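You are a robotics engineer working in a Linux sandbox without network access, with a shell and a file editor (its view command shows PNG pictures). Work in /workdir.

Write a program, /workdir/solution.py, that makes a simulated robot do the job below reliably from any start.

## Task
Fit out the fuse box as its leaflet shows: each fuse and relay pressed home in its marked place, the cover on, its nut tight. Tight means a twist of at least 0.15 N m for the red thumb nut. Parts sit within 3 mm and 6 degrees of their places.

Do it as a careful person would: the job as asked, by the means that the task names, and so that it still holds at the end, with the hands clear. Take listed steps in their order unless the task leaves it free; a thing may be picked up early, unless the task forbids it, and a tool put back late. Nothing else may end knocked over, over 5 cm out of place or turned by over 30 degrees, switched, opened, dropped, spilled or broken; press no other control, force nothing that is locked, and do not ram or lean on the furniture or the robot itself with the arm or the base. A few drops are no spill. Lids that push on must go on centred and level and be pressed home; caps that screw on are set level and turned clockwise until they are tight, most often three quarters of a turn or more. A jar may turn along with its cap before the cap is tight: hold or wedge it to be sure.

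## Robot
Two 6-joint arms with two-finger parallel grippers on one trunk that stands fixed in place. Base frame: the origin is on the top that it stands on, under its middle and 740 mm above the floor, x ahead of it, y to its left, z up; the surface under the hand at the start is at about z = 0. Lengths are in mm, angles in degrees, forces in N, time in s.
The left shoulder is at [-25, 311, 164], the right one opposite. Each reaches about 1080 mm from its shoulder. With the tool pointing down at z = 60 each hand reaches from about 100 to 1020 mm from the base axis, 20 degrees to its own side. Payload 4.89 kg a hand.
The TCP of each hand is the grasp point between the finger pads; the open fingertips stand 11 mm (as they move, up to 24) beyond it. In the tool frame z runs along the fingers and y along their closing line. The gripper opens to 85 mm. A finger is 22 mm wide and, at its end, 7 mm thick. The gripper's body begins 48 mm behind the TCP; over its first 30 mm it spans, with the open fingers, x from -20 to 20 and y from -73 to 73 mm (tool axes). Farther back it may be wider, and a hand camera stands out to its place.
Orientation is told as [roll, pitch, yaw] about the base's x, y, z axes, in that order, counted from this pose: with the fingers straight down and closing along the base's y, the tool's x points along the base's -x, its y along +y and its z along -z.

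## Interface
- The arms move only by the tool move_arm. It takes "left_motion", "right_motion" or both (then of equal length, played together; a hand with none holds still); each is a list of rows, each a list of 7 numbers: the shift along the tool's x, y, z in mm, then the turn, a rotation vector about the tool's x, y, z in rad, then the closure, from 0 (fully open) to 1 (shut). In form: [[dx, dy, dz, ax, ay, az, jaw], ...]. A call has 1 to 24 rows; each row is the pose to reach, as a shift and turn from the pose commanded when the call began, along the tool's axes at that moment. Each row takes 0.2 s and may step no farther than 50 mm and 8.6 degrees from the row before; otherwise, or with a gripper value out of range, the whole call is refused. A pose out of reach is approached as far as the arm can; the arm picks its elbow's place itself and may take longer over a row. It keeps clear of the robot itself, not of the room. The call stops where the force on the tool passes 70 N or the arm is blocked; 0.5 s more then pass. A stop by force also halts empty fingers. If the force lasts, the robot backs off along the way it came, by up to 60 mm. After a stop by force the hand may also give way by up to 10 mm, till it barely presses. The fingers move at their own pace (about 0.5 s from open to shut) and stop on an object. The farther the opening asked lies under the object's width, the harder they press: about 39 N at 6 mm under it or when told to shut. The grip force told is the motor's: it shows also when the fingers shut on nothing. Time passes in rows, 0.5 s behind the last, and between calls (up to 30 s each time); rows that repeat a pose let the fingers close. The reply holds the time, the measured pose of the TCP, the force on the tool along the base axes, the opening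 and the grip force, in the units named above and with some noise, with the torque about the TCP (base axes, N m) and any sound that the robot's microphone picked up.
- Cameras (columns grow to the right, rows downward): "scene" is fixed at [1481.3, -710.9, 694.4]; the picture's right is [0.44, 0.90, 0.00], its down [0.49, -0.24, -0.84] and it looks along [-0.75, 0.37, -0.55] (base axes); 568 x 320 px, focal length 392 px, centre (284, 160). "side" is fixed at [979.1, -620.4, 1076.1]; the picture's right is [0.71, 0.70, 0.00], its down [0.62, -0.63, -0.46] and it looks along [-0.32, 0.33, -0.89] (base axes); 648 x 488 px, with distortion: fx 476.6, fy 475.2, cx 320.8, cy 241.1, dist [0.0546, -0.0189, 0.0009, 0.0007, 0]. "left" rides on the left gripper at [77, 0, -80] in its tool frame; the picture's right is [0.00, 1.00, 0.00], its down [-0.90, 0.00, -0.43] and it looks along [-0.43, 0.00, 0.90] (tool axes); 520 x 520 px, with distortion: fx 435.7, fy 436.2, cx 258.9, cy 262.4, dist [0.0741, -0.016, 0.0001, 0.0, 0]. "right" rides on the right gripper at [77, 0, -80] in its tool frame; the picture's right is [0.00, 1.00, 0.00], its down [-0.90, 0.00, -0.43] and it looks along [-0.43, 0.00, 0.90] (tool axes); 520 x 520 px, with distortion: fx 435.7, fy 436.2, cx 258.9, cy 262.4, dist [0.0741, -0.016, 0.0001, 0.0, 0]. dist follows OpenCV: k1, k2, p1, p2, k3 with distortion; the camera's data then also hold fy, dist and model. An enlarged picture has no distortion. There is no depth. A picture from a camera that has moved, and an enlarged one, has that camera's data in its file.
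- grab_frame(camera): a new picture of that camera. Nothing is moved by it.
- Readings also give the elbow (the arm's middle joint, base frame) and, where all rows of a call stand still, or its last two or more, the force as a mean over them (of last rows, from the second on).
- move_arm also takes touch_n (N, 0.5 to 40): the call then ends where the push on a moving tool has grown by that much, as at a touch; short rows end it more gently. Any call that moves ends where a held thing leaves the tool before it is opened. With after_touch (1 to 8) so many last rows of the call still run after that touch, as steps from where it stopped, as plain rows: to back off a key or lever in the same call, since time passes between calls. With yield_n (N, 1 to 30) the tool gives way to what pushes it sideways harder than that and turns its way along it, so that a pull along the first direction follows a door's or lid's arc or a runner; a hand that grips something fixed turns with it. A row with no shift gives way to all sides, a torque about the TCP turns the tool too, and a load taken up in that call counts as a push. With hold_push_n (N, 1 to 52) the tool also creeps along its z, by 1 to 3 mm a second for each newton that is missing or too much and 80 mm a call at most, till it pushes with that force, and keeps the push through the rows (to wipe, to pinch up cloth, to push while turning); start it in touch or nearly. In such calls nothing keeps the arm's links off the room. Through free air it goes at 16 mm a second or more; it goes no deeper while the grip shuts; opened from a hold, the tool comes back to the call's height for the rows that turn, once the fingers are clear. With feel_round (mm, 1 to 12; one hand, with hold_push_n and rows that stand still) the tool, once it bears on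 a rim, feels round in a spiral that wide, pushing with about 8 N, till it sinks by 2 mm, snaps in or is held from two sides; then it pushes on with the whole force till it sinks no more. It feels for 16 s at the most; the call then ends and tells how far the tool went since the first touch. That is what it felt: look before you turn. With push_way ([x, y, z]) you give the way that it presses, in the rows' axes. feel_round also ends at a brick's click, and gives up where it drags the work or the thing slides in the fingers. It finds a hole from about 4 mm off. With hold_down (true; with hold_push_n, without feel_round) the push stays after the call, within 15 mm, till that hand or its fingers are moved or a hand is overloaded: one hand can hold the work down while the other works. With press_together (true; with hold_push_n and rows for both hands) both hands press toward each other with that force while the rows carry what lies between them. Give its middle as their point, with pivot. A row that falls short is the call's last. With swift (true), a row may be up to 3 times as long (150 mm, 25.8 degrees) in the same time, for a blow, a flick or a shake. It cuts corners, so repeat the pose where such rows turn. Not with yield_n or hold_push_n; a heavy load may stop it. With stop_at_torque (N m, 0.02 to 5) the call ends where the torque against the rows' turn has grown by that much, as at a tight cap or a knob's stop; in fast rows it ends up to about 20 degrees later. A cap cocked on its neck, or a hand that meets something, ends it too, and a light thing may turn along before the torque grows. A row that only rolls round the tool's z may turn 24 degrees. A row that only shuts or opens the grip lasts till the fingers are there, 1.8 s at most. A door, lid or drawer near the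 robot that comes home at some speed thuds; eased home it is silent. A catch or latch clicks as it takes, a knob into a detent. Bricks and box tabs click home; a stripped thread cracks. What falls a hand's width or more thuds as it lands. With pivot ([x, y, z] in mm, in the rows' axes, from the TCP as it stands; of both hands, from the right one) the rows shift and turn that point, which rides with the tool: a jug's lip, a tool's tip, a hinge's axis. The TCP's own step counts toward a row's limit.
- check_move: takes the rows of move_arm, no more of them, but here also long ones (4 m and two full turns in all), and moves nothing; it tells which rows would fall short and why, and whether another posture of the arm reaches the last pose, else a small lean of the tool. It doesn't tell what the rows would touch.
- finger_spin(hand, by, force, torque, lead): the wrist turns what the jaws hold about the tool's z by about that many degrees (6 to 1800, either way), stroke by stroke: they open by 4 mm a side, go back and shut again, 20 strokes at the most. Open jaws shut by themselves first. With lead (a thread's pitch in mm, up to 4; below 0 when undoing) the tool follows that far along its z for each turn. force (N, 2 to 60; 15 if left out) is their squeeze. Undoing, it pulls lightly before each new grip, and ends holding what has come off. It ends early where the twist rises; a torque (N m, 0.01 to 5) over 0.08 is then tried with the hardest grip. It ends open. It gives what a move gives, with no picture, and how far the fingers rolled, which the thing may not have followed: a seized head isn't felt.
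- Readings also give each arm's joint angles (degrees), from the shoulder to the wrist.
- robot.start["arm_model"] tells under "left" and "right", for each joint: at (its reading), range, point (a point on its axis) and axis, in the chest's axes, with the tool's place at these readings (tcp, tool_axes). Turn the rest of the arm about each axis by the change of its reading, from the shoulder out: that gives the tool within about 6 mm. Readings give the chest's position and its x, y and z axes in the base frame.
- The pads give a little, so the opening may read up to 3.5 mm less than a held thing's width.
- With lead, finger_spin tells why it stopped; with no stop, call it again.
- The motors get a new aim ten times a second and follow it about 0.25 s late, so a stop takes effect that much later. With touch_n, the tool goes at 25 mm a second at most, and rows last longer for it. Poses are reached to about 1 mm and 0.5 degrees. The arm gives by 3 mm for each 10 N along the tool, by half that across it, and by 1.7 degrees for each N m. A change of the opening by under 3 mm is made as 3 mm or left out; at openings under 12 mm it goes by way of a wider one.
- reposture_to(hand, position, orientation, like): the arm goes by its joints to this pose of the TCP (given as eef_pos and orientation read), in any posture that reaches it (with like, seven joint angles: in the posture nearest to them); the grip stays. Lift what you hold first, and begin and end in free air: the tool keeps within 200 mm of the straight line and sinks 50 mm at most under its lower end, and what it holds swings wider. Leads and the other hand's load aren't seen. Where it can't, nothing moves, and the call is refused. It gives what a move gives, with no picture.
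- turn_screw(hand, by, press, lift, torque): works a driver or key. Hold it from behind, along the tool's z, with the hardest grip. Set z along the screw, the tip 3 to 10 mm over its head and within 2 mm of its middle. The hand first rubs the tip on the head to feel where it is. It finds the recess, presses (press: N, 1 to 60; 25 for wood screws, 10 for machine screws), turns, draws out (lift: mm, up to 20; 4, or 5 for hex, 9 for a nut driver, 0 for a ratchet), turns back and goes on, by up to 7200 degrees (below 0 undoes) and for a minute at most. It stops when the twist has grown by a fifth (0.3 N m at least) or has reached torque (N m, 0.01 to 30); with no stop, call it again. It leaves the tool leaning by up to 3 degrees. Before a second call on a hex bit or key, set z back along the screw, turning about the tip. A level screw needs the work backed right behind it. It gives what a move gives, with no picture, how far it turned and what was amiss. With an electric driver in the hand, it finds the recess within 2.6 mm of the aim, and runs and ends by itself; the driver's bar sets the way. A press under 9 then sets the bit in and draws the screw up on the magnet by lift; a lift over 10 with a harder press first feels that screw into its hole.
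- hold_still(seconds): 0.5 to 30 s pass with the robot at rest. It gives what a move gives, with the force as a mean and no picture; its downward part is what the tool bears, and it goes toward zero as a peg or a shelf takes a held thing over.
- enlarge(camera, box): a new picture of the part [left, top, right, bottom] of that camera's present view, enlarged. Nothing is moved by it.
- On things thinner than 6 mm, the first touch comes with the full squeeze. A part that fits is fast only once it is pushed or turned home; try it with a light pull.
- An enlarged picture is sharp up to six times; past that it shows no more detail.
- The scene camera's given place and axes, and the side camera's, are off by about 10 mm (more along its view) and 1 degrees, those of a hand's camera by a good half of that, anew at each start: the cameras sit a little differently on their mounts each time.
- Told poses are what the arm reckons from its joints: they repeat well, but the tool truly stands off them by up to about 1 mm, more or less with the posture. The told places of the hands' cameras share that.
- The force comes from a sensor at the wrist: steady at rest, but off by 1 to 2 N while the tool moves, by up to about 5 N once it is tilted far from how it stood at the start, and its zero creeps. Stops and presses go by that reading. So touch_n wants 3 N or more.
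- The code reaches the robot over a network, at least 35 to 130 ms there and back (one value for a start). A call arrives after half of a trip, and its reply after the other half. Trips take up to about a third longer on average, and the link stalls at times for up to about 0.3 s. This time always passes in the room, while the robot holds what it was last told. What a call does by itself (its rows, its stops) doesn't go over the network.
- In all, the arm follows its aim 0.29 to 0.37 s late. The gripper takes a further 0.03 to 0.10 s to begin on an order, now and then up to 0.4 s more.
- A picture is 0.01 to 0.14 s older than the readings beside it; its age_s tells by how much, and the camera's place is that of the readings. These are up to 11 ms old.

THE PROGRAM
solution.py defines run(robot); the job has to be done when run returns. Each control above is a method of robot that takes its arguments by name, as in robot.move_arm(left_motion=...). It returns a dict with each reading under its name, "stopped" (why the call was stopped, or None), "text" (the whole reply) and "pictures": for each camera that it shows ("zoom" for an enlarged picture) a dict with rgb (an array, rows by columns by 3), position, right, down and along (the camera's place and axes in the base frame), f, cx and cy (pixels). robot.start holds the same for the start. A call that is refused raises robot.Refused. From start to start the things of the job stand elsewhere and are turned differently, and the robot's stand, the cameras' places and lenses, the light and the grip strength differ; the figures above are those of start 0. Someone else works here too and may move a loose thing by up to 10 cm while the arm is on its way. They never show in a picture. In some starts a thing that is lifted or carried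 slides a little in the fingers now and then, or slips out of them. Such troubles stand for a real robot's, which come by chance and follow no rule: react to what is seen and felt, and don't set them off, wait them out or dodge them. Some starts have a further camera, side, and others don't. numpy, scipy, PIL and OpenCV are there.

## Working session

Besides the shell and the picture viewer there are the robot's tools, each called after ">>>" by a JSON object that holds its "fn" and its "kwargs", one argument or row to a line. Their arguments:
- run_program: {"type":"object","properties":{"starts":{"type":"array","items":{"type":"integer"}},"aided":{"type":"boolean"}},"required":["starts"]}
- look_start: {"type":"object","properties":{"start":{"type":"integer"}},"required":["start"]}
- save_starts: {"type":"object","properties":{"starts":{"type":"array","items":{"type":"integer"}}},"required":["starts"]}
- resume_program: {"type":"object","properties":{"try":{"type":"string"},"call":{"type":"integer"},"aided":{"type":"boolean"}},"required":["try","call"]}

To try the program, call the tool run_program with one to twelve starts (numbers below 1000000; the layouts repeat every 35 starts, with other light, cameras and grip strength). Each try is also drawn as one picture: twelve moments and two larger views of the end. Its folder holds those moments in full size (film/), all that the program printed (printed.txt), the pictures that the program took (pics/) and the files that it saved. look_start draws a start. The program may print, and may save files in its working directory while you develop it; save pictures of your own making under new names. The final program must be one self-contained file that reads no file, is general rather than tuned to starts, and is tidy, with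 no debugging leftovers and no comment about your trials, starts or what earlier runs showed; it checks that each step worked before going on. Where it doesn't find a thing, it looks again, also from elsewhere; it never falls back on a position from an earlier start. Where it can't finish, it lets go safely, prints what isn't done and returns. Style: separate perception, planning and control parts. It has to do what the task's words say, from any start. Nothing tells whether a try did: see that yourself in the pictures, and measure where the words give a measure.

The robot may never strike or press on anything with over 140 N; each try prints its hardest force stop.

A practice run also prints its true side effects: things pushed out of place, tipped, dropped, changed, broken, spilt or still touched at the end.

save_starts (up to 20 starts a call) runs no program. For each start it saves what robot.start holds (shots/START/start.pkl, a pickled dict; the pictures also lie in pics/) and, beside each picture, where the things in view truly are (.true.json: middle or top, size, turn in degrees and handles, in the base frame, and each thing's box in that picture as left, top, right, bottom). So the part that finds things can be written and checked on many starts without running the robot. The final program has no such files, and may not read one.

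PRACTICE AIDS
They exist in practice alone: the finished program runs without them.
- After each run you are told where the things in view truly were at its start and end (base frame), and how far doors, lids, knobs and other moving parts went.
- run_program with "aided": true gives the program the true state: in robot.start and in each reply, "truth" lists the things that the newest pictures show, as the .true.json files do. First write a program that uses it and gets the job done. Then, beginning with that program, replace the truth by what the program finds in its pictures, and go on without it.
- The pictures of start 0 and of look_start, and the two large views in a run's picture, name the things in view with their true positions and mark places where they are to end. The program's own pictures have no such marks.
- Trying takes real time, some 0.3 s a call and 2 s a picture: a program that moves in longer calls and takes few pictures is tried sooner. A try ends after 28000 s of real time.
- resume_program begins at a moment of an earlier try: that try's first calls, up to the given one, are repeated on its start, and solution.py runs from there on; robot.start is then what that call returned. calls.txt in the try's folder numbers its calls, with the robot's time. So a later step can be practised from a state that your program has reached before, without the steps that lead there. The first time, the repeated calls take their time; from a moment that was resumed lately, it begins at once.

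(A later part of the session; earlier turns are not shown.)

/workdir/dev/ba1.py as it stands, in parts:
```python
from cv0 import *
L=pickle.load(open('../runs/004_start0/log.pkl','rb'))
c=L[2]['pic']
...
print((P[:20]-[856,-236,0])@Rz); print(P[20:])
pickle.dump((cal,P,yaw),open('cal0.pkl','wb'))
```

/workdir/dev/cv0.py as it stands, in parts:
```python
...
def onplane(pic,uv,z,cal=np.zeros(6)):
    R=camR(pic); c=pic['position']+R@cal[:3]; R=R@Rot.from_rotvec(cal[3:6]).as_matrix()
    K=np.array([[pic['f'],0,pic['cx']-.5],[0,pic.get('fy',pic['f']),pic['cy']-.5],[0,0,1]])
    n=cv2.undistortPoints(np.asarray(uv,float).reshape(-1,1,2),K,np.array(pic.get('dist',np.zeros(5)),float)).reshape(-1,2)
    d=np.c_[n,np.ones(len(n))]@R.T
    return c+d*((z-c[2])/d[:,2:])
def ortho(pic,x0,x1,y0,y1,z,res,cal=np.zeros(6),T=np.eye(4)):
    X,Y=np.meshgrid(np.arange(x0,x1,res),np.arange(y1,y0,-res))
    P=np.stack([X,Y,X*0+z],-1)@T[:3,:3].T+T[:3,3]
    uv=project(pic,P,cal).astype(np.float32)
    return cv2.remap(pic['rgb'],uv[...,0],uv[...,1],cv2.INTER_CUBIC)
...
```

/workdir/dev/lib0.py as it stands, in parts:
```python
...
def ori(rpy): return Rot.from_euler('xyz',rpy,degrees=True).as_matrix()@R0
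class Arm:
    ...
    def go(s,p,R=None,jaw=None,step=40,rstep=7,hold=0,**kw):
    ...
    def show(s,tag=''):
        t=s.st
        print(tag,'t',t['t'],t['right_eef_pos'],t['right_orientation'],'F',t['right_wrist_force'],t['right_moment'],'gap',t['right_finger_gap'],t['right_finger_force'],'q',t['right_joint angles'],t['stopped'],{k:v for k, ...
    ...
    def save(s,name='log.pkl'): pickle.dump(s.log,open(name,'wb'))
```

View /workdir/v/t.png

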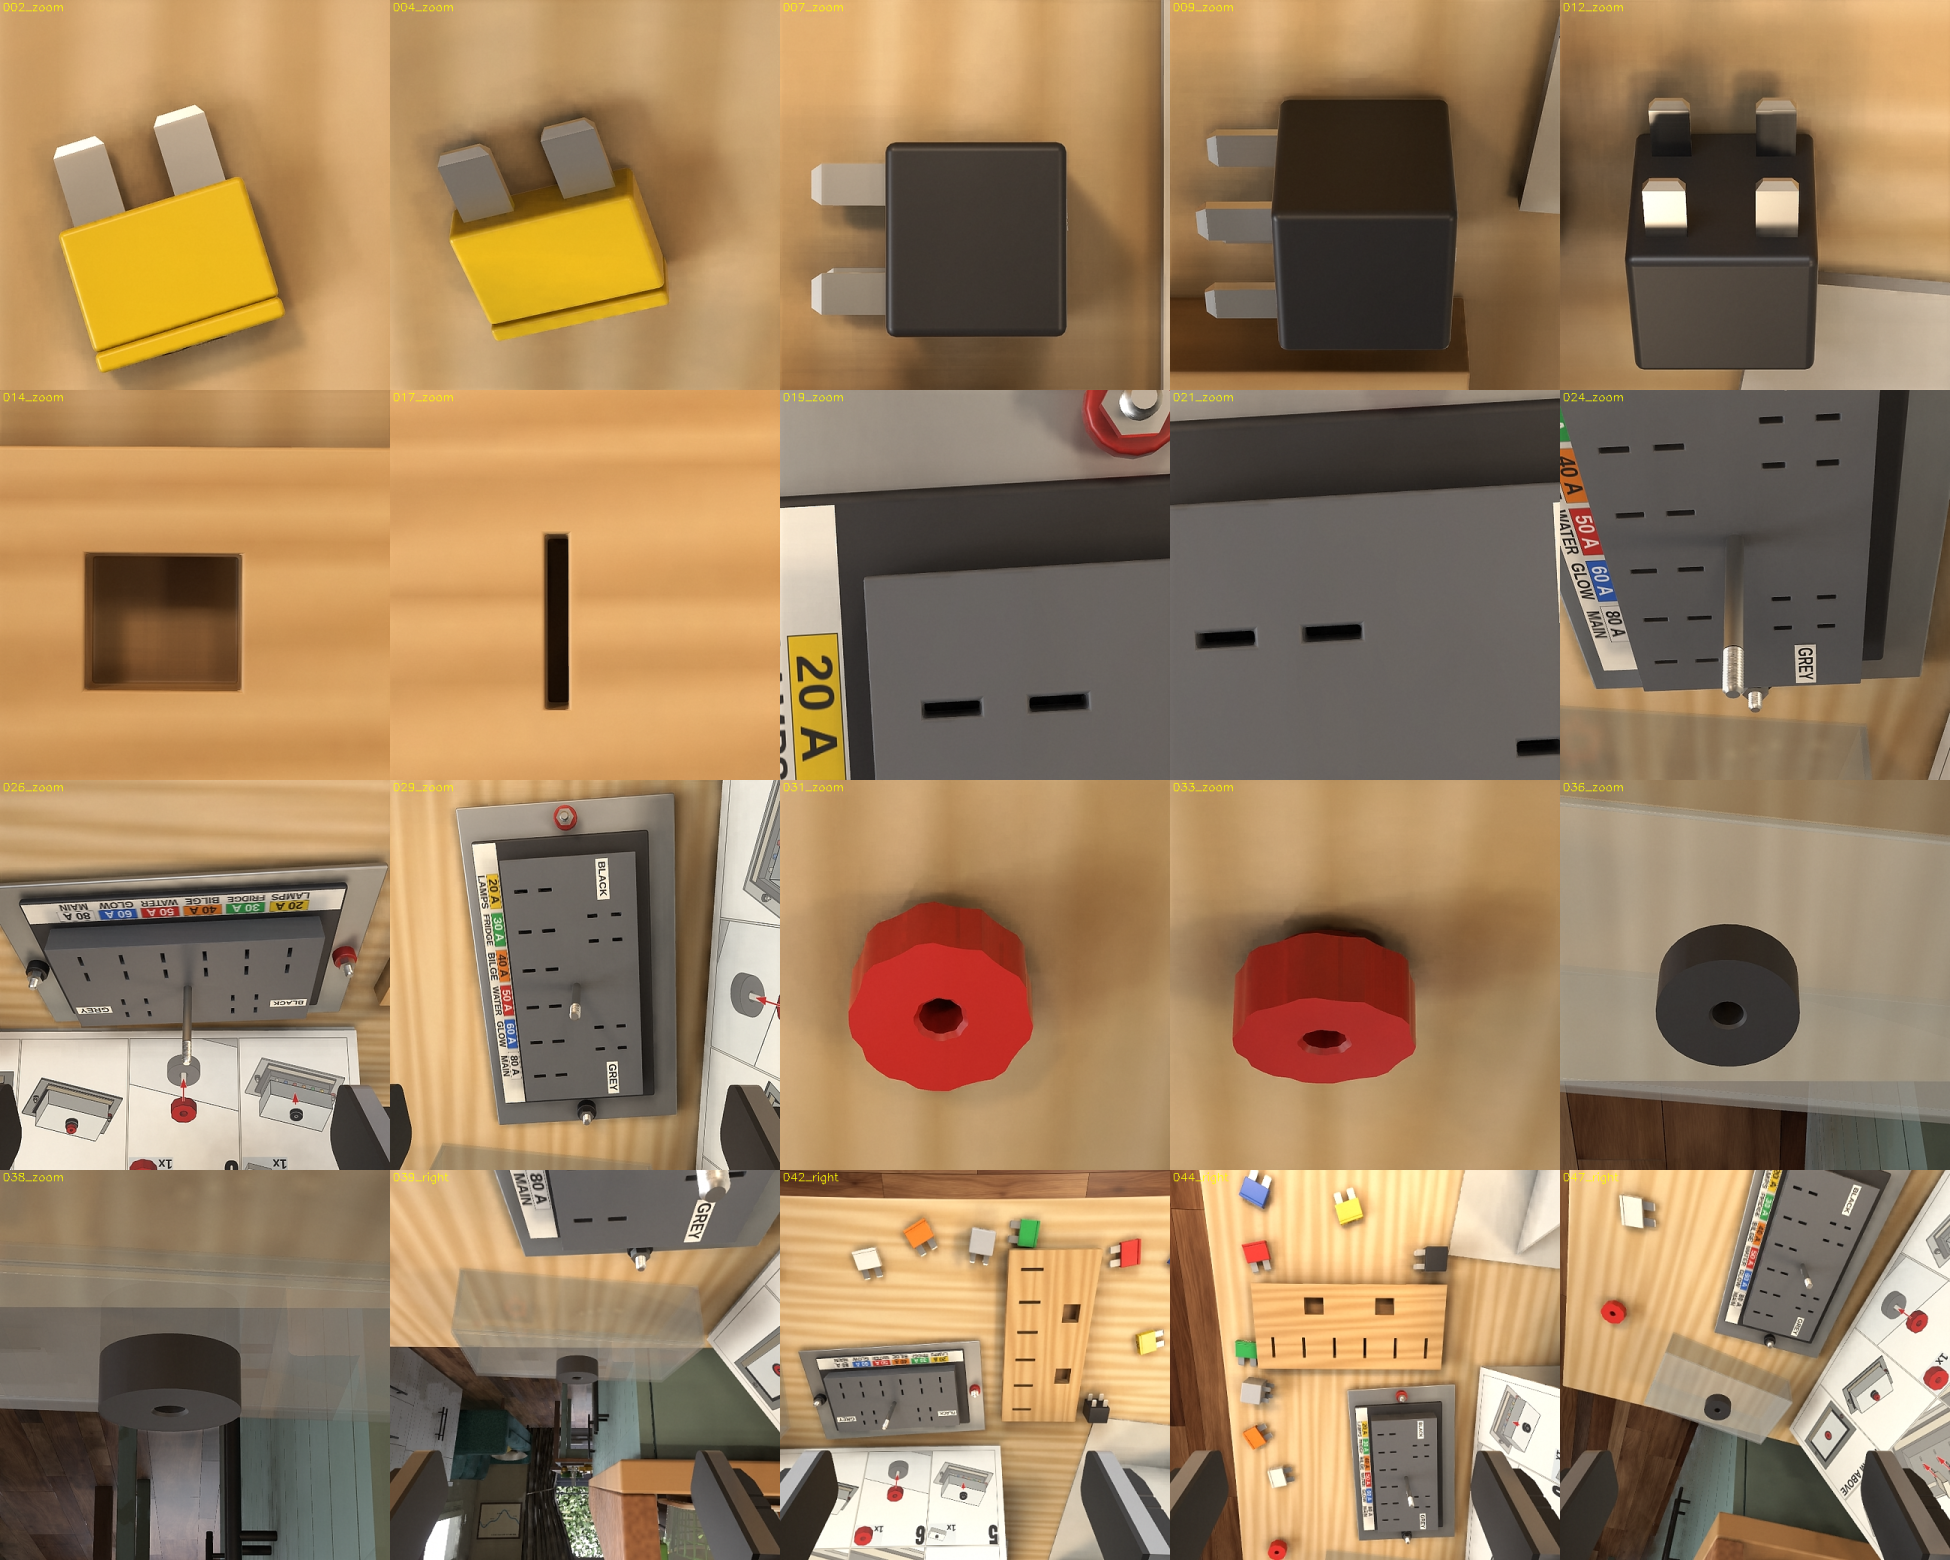

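```bash
cd /workdir/dev; cat > m1.py <<'E'
from cv0 import *
L=pickle.load(open('../runs/006_start0/log.pkl','rb'))
cal,P,yaw=pickle.load(open('cal0.pkl','rb'))
np.set_printoptions(suppress=True,precision=2)
def tri(obs):
    A=np.zeros((3,3));b=np.zeros(3);rays=[]
    for i,u,v in obs:
        r,c=divmod(i,5); uv=[(u-390*c+.5)*4/3-.5,(v-390*r+.5)*4/3-.5]
        a=onplane(L[i]['pic'],uv,0,cal)[0]; e=onplane(L[i]['pic'],uv,100,cal)[0]; d=(e-a)/np.linalg.norm(e-a)
        M=np.eye(3)-np.outer(d,d);A+=M;b+=M@a;rays.append((M,a))
    p=np.linalg.solve(A,b); return p,round(max(np.linalg.norm(M@(p-a)) for M,a in rays),2)
print('fuse corner',tri([(0,60,233),(1,450,235)]),tri([(0,244,177),(1,633,195)]),tri([(0,100,372),(1,497,340)]),tri([(0,284,314),(1,668,303)]))
print('blade tip',tri([(0,76,141),(1,462,148)]),tri([(0,176,110),(1,565,122)]))
print('relay',tri([(2,886,143),(3,1273,215)]),tri([(2,1066,143),(3,1456,215)]),tri([(2,1066,336),(3,1452,349)]))
print('nut top',tri([(12,941,1018),(13,1324,1041)]))
print('knob top',tri([(14,1728,1014),(15,170,1410)]))
print('stud top',tri([(9,1733,692),(10,187,1060),(11,575,1012)]))
T=np.eye(4);T[:3,:3]=Rot.from_euler('z',yaw).as_matrix();T[:3,3]=[856,-236,0]+T[:3,:3]@[0.9,0.6,0]
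def grid(im,x0,y1,res,step):
    im=im.copy()
    for x in np.arange(np.ceil(x0/step)*step,x0+im.shape[1]*res,step):
        u=int(round((x-x0)/res)); cv2.line(im,(u,0),(u,8),(0,0,255),1); cv2.putText(im,'%g'%x,(u-8,20),0,0.33,(0,0,255),1)
    return im
def Tz(x,y,a):
    T=np.eye(4);T[:3,:3]=Rot.from_euler('z',a,degrees=True).as_matrix();T[:2,3]=x,y;return T
ims=[ortho(L[0]['pic'],-25,25,-25,25,9.2,.1,cal,Tz(503,-317,18)),ortho(L[2]['pic'],-25,25,-25,25,28,.1,cal,Tz(564,-216,0)),ortho(L[5]['pic'],-25,25,-25,25,18,.1,cal,Tz(620,-360,0)),ortho(L[6]['pic'],-25,25,-25,25,18,.1,cal,Tz(674,-376,0))]
ims2=[ortho(L[7]['pic'],-100,-50,-55,-5,32,.1,cal,T),ortho(L[8]['pic'],-85,-35,-15,35,32,.1,cal,T),ortho(L[12]['pic'],-25,25,-25,25,15,.1,cal,Tz(1000,-430,0)),ortho(L[14]['pic'],-25,25,-25,25,67,.1,cal,Tz(1066,-268,0))]
cv2.imwrite('../v/t.png',np.vstack([np.hstack(ims),np.hstack(ims2)])[...,::-1])
L4=pickle.load(open('../runs/004_start0/log.pkl','rb'))
ims=[ortho(p['pic'],-140,140,-90,90,z,1/3,cal,T) for p in (L[11],L[10]) for z in (32,14,4)]
cv2.imwrite('../v/t2.png',np.vstack([np.hstack([ims[i],ims[i+3]]) for i in range(3)])[...,::-1])
E
python3 m1.py
```

```text
fuse corner (array([ 504.15, -332.88,    6.13]), np.float64(0.09)) (array([ 495.68, -305.42,    6.75]), np.float64(0.17)) (array([ 524.67, -326.55,    8.37]), np.float64(0.0)) (array([ 515.97, -299.45,    8.66]), np.float64(0.11))
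blade tip (array([ 490.18, -330.67,    2.74]), np.float64(0.07)) (array([ 485.39, -315.52,    2.76]), np.float64(0.03))
relay (array([ 551.16, -224.68,   26.17]), np.float64(0.1)) (array([ 551.12, -199.18,   26.22]), np.float64(0.13)) (array([ 578.75, -198.75,   25.42]), np.float64(0.22))
nut top (array([1001.17, -430.57,   12.23]), np.float64(0.07))
knob top (array([1067.21, -269.05,   64.37]), np.float64(0.04))
stud top (array([ 856.08, -237.33,   89.73]), np.float64(0.91))
```

View /workdir/v/t.png

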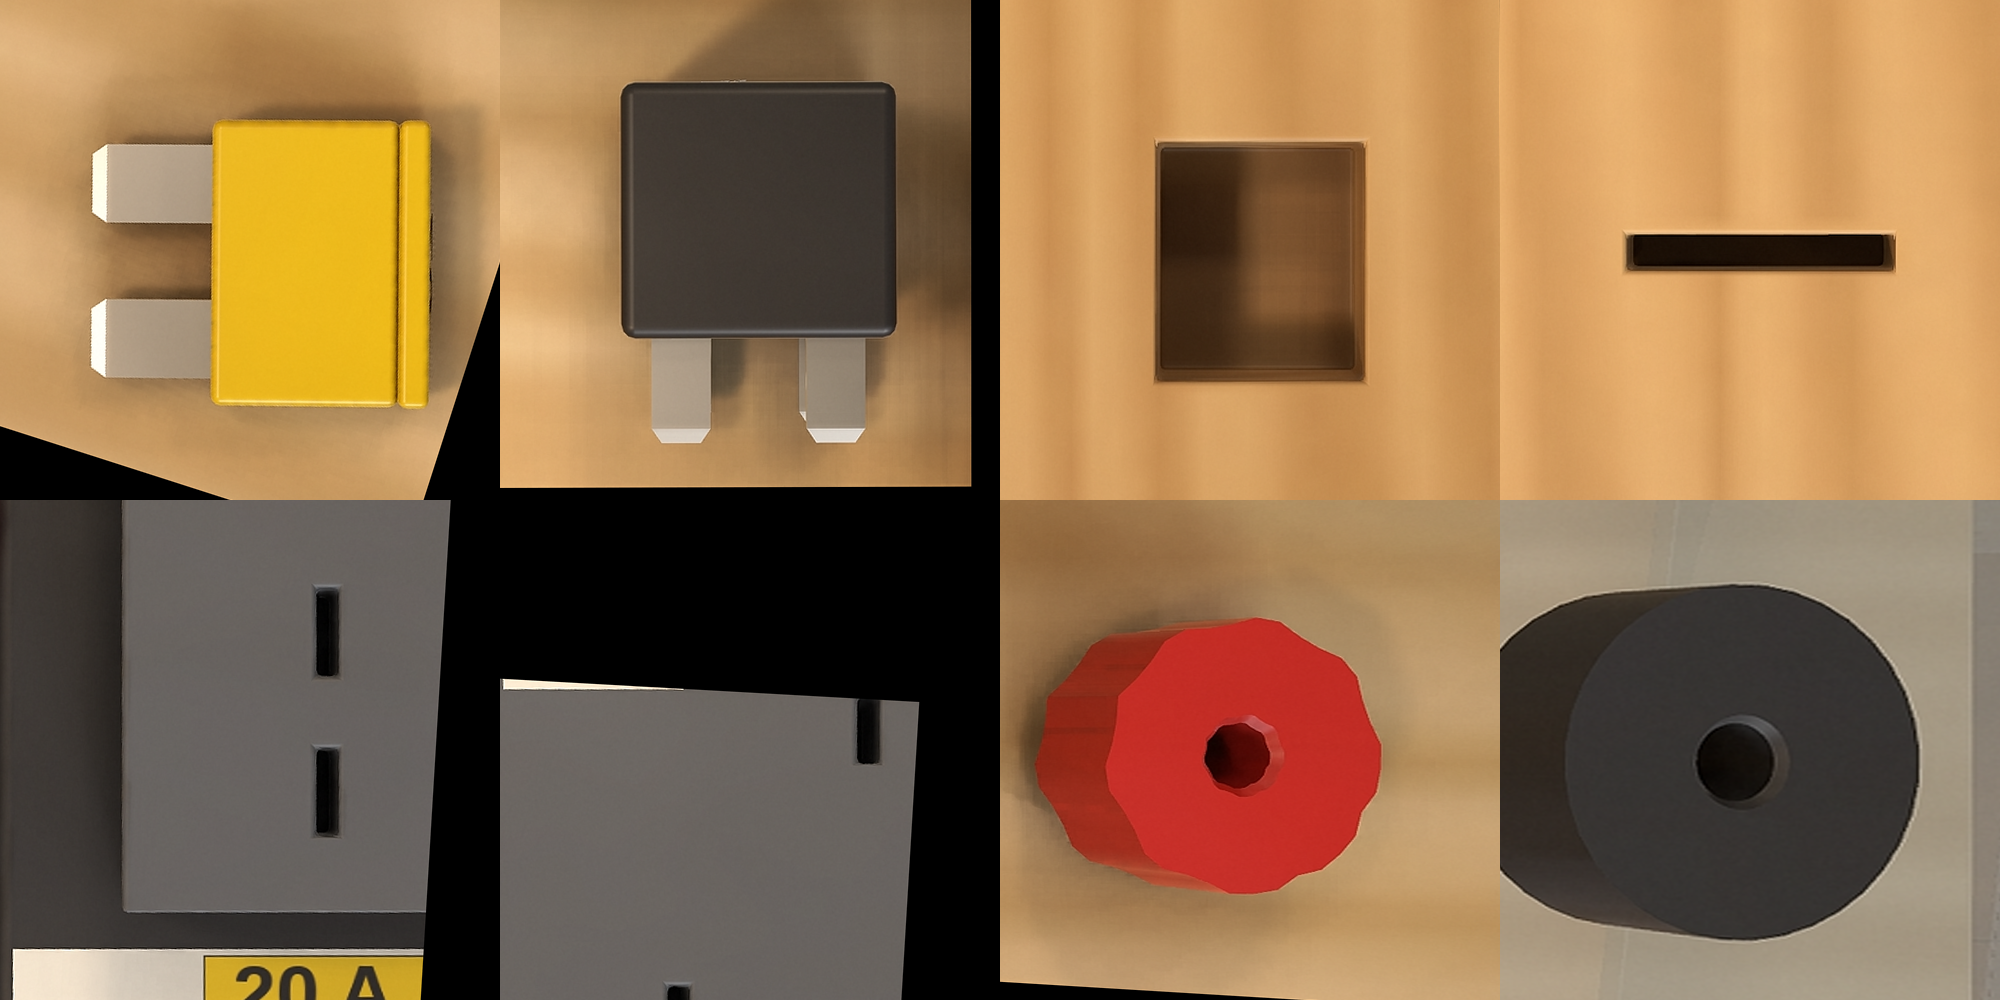

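View /workdir/v/t2.png

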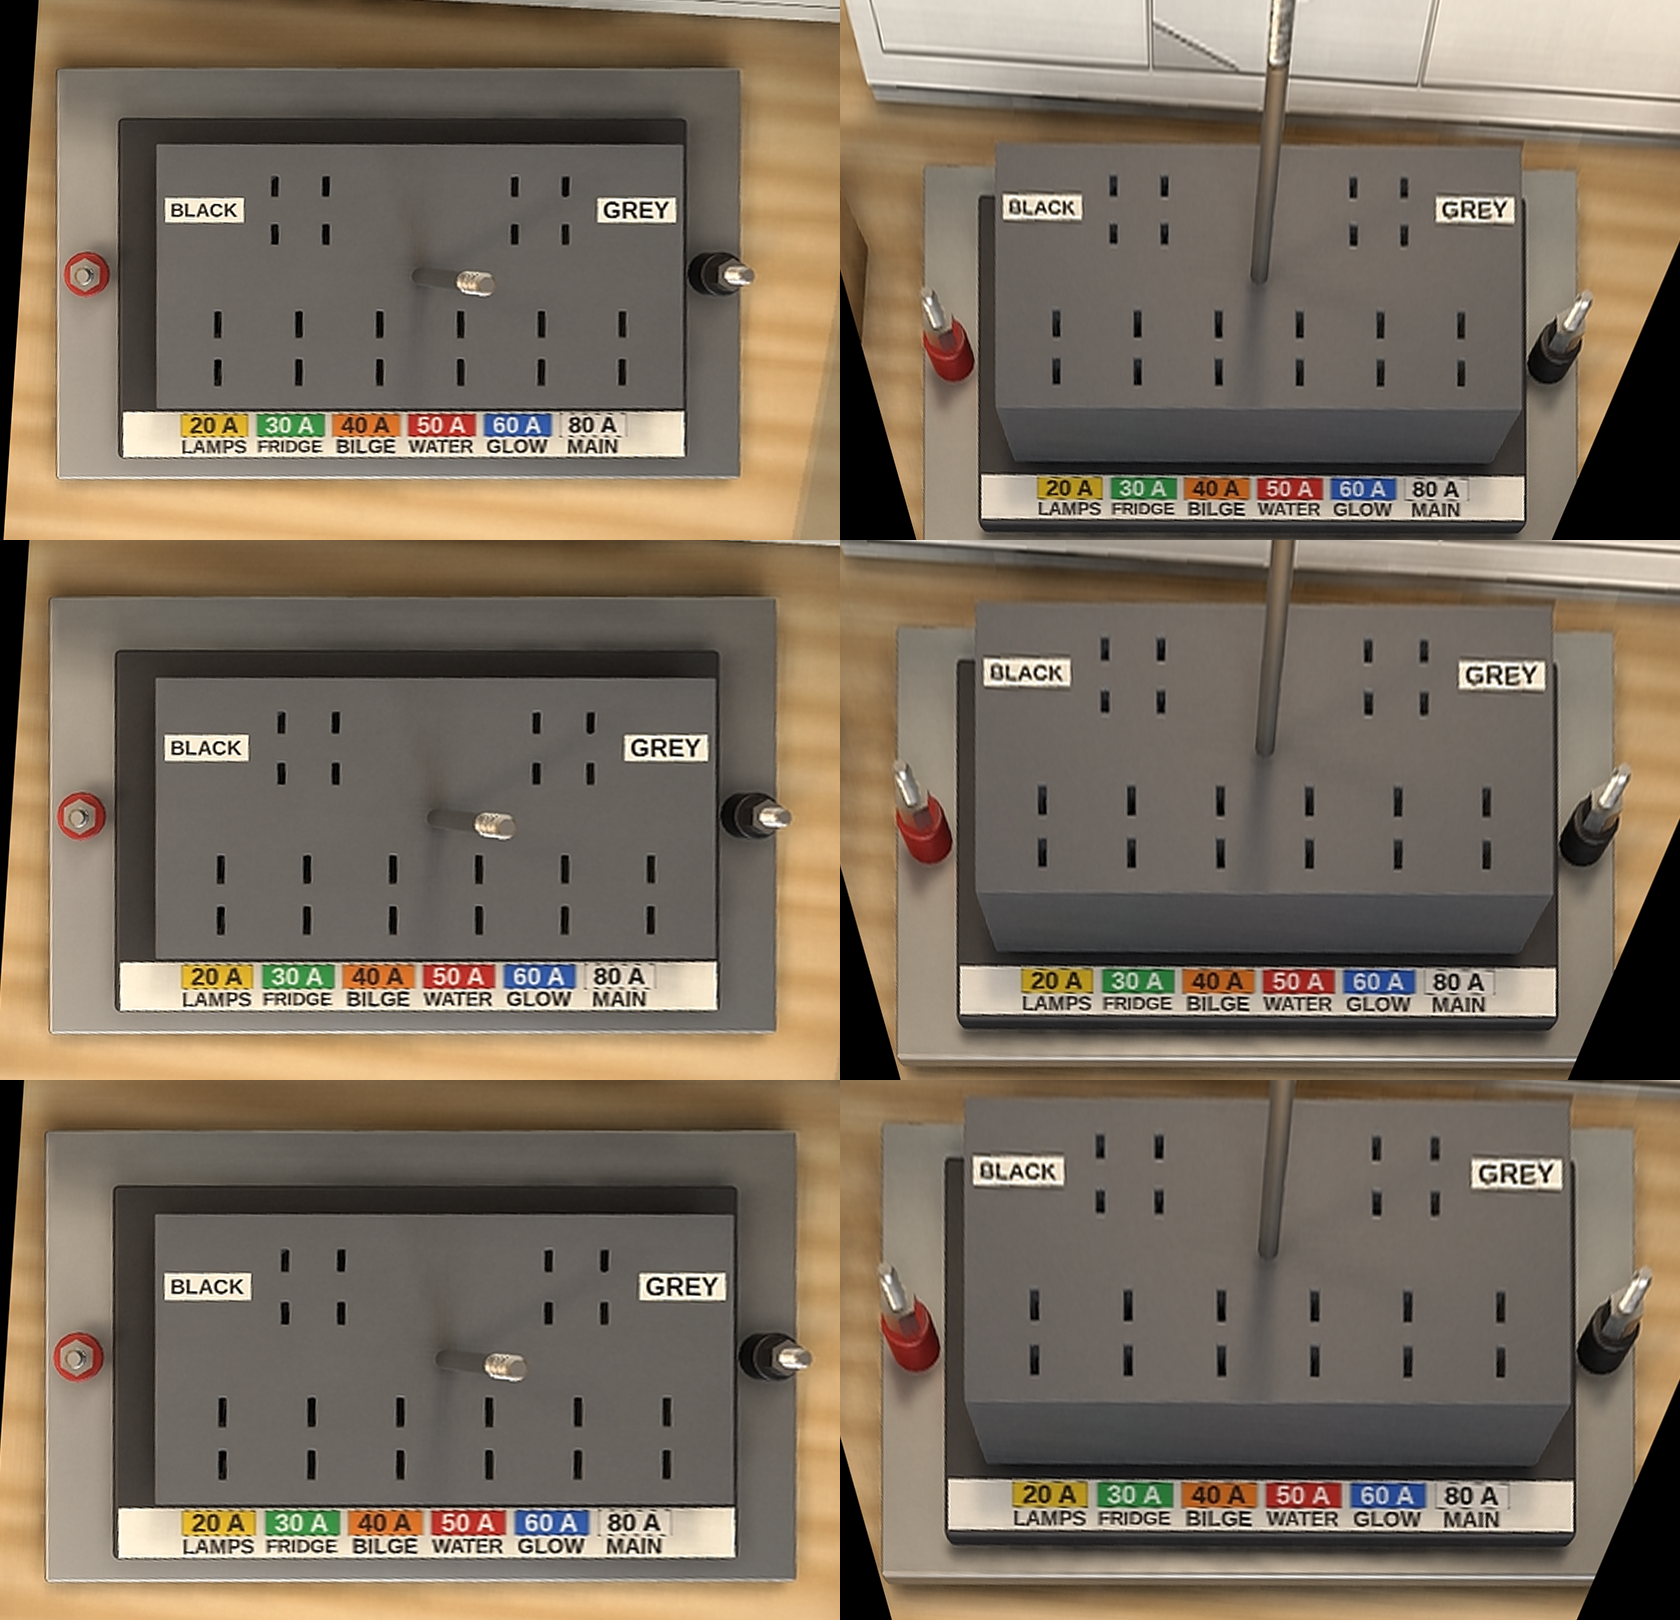

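```bash
cd /workdir
cat > dev/e4.py <<'E'
from_=None
def zoom(a,cam,P,size,tag):
    pic=a.r.start['pictures'][cam]; q=np.array(P)-pic['position']; z=q@pic['along']
    u=pic['cx']+pic['f']*(q@pic['right'])/z; v=pic['cy']+pic['f']*(q@pic['down'])/z; h=size/2/z*pic['f']
    a.pic(tag,cam,[int(u-h),int(v-h),int(u+h),int(v+h)])
    a.log[-1]['q']=a.st['right_joint angles']
def run(robot):
    a=Arm(robot)
    P=np.array([700,-480,120.])
    for yaw,jaw in ((-15,0),(-15,.88),(75,.6),(75,0),(150,.5)):
        a.go(P,ori([0,0,yaw]),jaw=jaw,hold=3)
        zoom(a,'scene',P+[0,0,110],320,'h')
    a.go([700,-480,170],ori([0,0,0]),jaw=.5)
    for yaw,jaw in ((0,0),(0,.5),(0,.88),(90,.5)):
        # tool axis across the side camera's view
        al=np.array(robot.start['pictures']['side']['position'])-[690,-480,200]; al/=np.linalg.norm(al)
        z=np.cross(al,[0,0,1.]); z/=np.linalg.norm(z); z=np.cross(z,al); z*=-np.sign(z[2])
        x=al; R=np.c_[x,np.cross(z,x),z]
        z=np.array([0.5,0.8,-0.33]); z-=al*(al@z); z/=np.linalg.norm(z)
        R=np.c_[al,np.cross(z,al),z]@Rot.from_euler('z',yaw,degrees=True).as_matrix()
        a.go(np.array([690,-480,200])+z*60,R,jaw=jaw,hold=3); a.show()
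        zoom(a,'side',a.p-z*110,320,'h')
    a.save()
E
cat dev/lib0.py dev/e4.py > solution.py
```

```text
(no output)
```

>>> {"fn": "run_program", "kwargs": {
  "starts": [0]
}}

```text
start 0: the program ran to its end; ended at 32 s after 20 calls; force stops 0; side effects: none; picture: runs/007_start0/film.png
truly, at the start (base frame, mm): fuse block middle [856.0, -236.0, 47.0], turned 4.0 degrees; clear fuse cover middle [1066.0, -268.0, 34.0], turned 83.0 degrees; large yellow fuse middle [503.0, -317.0, 4.0], turned -162.0 degrees; large green fuse middle [686.0, -455.0, 4.0], turned -6.0 degrees; large orange fuse middle [807.0, -448.0, 4.0], turned 119.0 degrees; large red fuse middle [562.0, -429.0, 4.0], turned 11.0 degrees; large blue fuse middle [486.0, -423.0, 4.0], turned 154.0 degrees; large white fuse middle [874.0, -419.0, 4.0], turned 102.0 degrees; black relay middle [564.0, -216.0, 14.0], turned -90.0 degrees; grey relay middle [736.0, -441.0, 14.0], turned 80.0 degrees; red thumb nut middle [1000.0, -430.0, 8.0], turned 145.0 degrees; model water can middle [325.0, -403.0, 25.0], turned -90.0 degrees; mushroom vent middle [325.0, -351.0, 20.0], turned -90.0 degrees; model chimney middle [325.0, -299.0, 30.0], turned -90.0 degrees; bow board middle [255.0, -403.0, 32.0], turned -90.0 degrees; model boat leaflet middle [519.0, 30.0, 133.0], turned -90.0 degrees
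truly, at the end (base frame, mm): fuse block middle [856.0, -236.0, 47.0], turned 4.0 degrees; clear fuse cover middle [1066.0, -268.0, 34.0], turned 83.0 degrees; large yellow fuse middle [503.0, -317.0, 4.0], turned -162.0 degrees; large green fuse middle [686.0, -455.0, 4.0], turned -6.0 degrees; large orange fuse middle [807.0, -448.0, 4.0], turned 119.0 degrees; large red fuse middle [562.0, -429.0, 4.0], turned 11.0 degrees; large blue fuse middle [486.0, -423.0, 4.0], turned 154.0 degrees; large white fuse middle [874.0, -419.0, 4.0], turned 102.0 degrees; black relay middle [564.0, -216.0, 14.0], turned -90.0 degrees; grey relay middle [736.0, -441.0, 14.0], turned 80.0 degrees; red thumb nut middle [1000.0, -430.0, 8.0], turned 145.0 degrees; fuse stand middle [648.0, -315.0, 9.0], turned 0.0 degrees; model boat leaflet middle [519.0, 30.0, 133.0], turned -90.0 degrees; cabin roof middle [372.0, 30.0, 21.0], turned -90.0 degrees; roof rest middle [372.0, 30.0, 6.0], turned -90.0 degrees; model hull middle [255.0, 30.0, 26.0], turned -90.0 degrees
 t 26.1 [727.3, -432.7, 195.0] [-78.3, 70.0, 153.5] F [1.7, 2.2, -1.1] [0.19, -0.15, 0.07] gap 84.8 0.0 q [-35.3, 37.3, 0.0, 112.4, 178.6, 4.5, 138.6] None {}
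 t 27.7 [726.9, -433.7, 195.6] [-77.1, 69.8, 154.2] F [1.4, 2.3, -0.9] [0.19, -0.14, 0.03] gap 42.4 0.0 q [-35.4, 37.1, 0.0, 112.6, 179.5, 5.1, 139.5] None {}
 t 29.3 [726.3, -432.6, 195.2] [-77.1, 69.8, 154.7] F [0.7, 2.1, -1.0] [0.2, -0.15, -0.04] gap 10.5 0.1 q [-35.3, 36.1, 0.0, 113.0, 174.6, 4.9, 135.3] None {}
 t 31.7 [724.9, -434.1, 196.1] [-85.1, 21.8, 145.2] F [1.4, 2.4, -0.9] [0.18, -0.14, 0.02] gap 42.4 0.1 q [-35.6, 33.2, 0.0, 113.6, 160.4, 4.6, 171.8] None {'right hand out of reach, approached as far as the arm can': 'row 8 (row 8: joint 6 at its end (1 is at the shoulder); short by 2.0 mm and 7.0 degrees)'}
```

```bash
cd /workdir/dev; cat > m2.py <<'E'
from cv0 import *
import glob
L=pickle.load(open(sorted(glob.glob('../runs/*'))[-1]+'/log.pkl','rb'))
ims=[]
for l in L[5:]:
    # plane through the tool axis, facing the camera
    R=l['R']; v=l['pic']['position']-l['p']
    ax=0 if abs(v@R[:,0])<abs(v@R[:,1]) else 1
    T=np.eye(4); T[:3,0]=R[:,ax]; T[:3,1]=-R[:,2]; T[:3,2]=np.cross(T[:3,0],T[:3,1]); T[:3,3]=l['p']
    im=ortho(l['pic'],-120,120,-40,300,0,.5,T=T)
    im=(255*(im/255.)**.6).astype(np.uint8)
    for k in range(-120,121,20): cv2.line(im,(2*(k+120),0),(2*(k+120),680),(0,255,255) if k==0 else (0,120,120),1)
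    for k in range(-40,300,20): cv2.line(im,(0,2*(300-k)),(480,2*(300-k)),(0,255,255) if k%100==0 else (0,120,120),1)
    ims.append(im)
top=np.hstack([cv2.resize((255*(l['pic']['rgb'][:,124:444]/255.)**.7).astype(np.uint8),(384,384)) for l in L[:5]])
cv2.imwrite('../v/t.png',np.vstack([top,np.hstack(ims)])[...,::-1])
E
python3 m2.py
```

```text
(no output)
```

View /workdir/v/t.png

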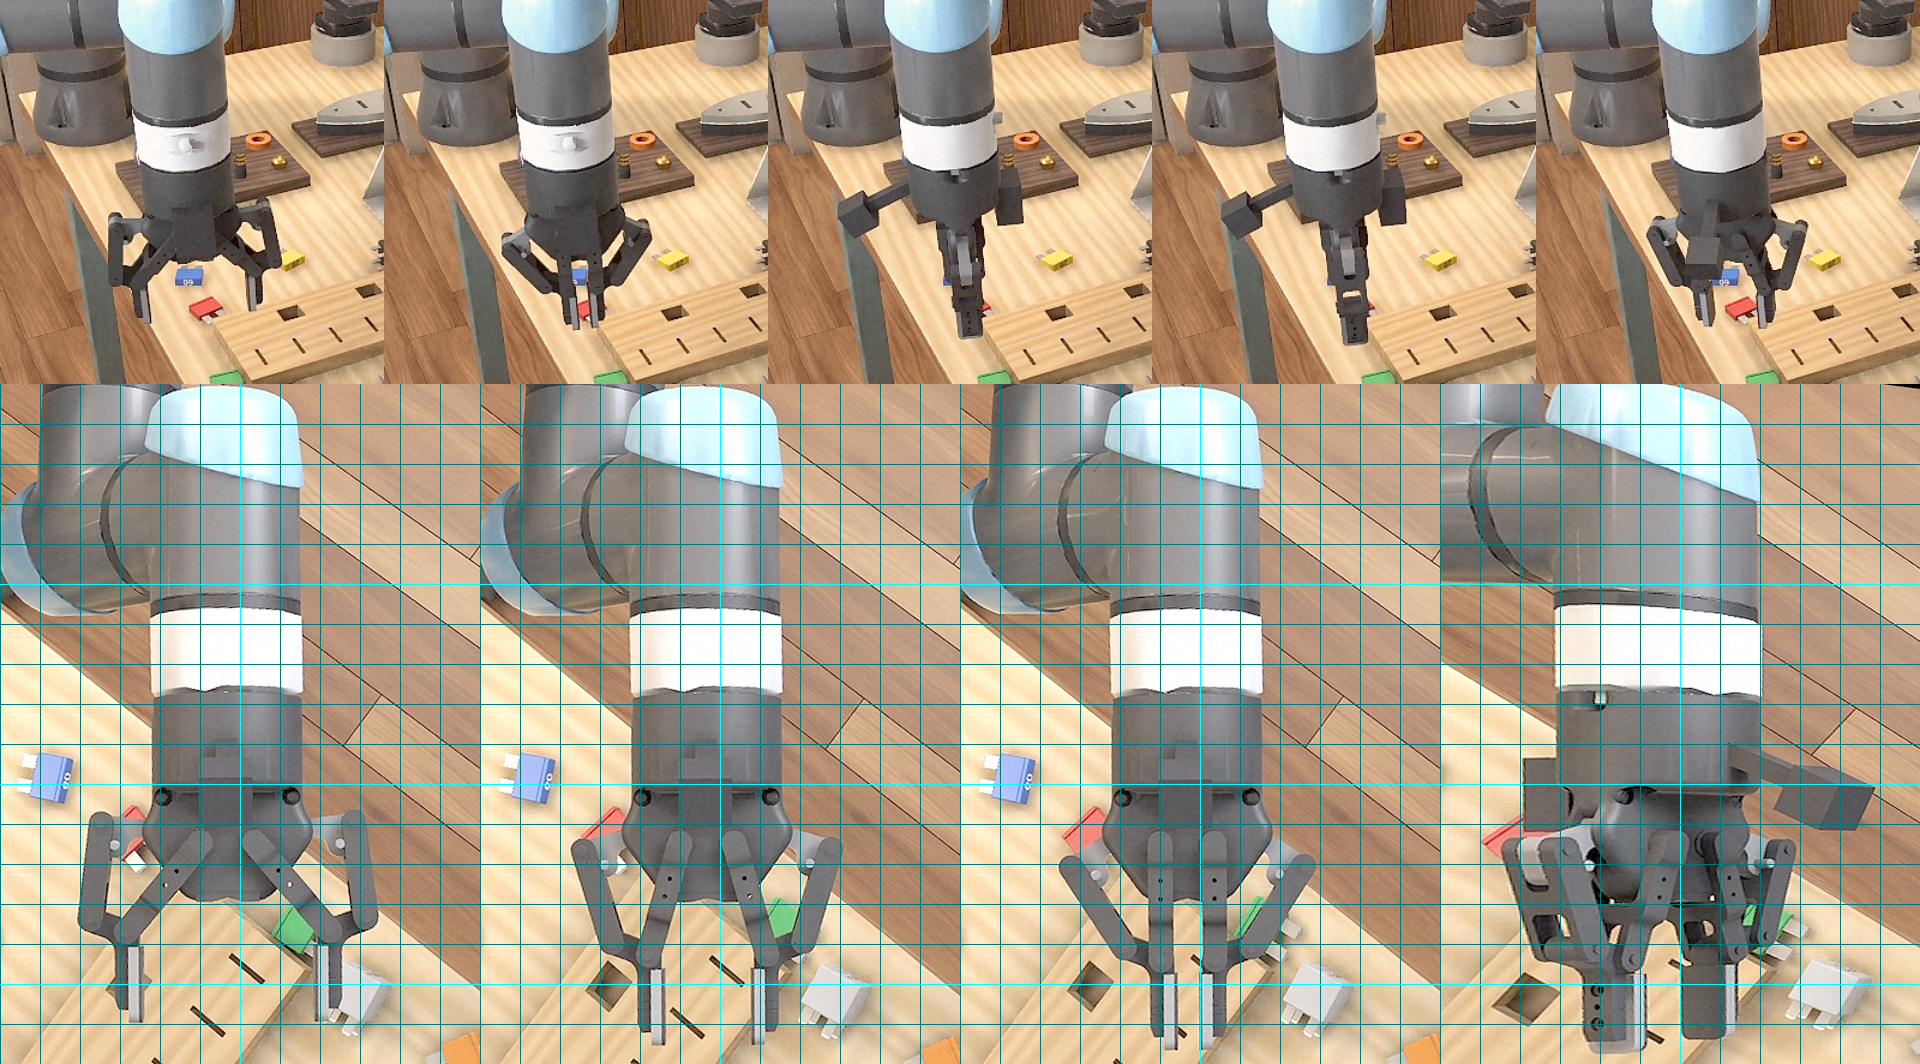

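```bash
cd /workdir
cat > dev/e5.py <<'E'
def run(robot):
    a=Arm(robot); truth={}
    def note(t):
        for th in t or []: truth[th['name']]=th
    note(robot.start['truth'])
    robot.move_arm(left_motion=[[0,0,-30*k,0,0,0,0] for k in (1,2,3)]+[[0,40*k,-90,0,0,0,0] for k in range(1,7)])
    a.go(a.p+[0,0,340-a.p[2]])
    for p,rpy in [((560,-400,330),(0,25,0)),((740,-400,310),(0,15,0)),((850,-400,290),(0,0,0)),((830,-280,310),(0,0,-30)),((720,-270,320),(0,12,0)),((560,-270,330),(0,20,20)),((740,-330,330),(0,0,90)),((860,-330,320),(0,-10,70))]:
        a.go(p,ori(rpy),hold=2); a.pic('survey'); note(a.log[-1]['truth'])
    def zoom(P,size,tag):
        R=a.R; c=a.p+R@[77,0,-80]; al=R@[-.43,0,.903]; dn=R@[-.903,0,-.43]; q=np.array(P)-c; z=q@al
        u=260+436*(q@R[:,1])/z; v=260+436*(q@dn)/z; h=max(44,size/2/z*436)
        u=np.clip(u,h,520-h); v=np.clip(v,h,520-h)
        a.pic(tag,box=[int(u-h),int(v-h),int(u+h),int(v+h)])
    rng=np.random.default_rng(int(robot.start['right_eef_pos'][0]*10))
    B=np.array(truth['fuse block']['centre'])
    for yaw in (60,-60):
        R=ori([0,0,yaw]); p=B+R[:,0]*60; p[2]=300; p[0]=min(p[0],830); a.go(p,R,hold=2); zoom(B,230,'block')
    for n,t in sorted(truth.items(),key=lambda kv:-kv[1]['centre'][0]):
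        if not any(k in n for k in ('large','relay','nut','cover')): continue
        P=np.array(t['centre']); far=P[0]>880
        R=ori([0,-20 if far else rng.uniform(-10,15),0 if far else rng.uniform(-100,100)])
        p=P-(R@[-.43,0,.903])*370-R@[77,0,-80]; p[2]=290 if (P[1]>-330) else 200
        if p[2]==200: p=P-R[:,2]*170
        if far: p[0]=min(p[0],920)
        a.go(p+[0,0,300-p[2]],R) if a.p[2]>250 else (a.go(a.p+[0,0,300-a.p[2]]),a.go(p+[0,0,300-p[2]],R))
        a.go(p,R,hold=2); zoom(P+[0,0,20 if 'cover' in n else 0],250 if 'cover' in n else 90,n)
    pickle.dump(dict(log=a.log,truth=truth,start=robot.start),open('log.pkl','wb'))
E
cat dev/lib0.py dev/e5.py > solution.py
```

```text
(no output)
```

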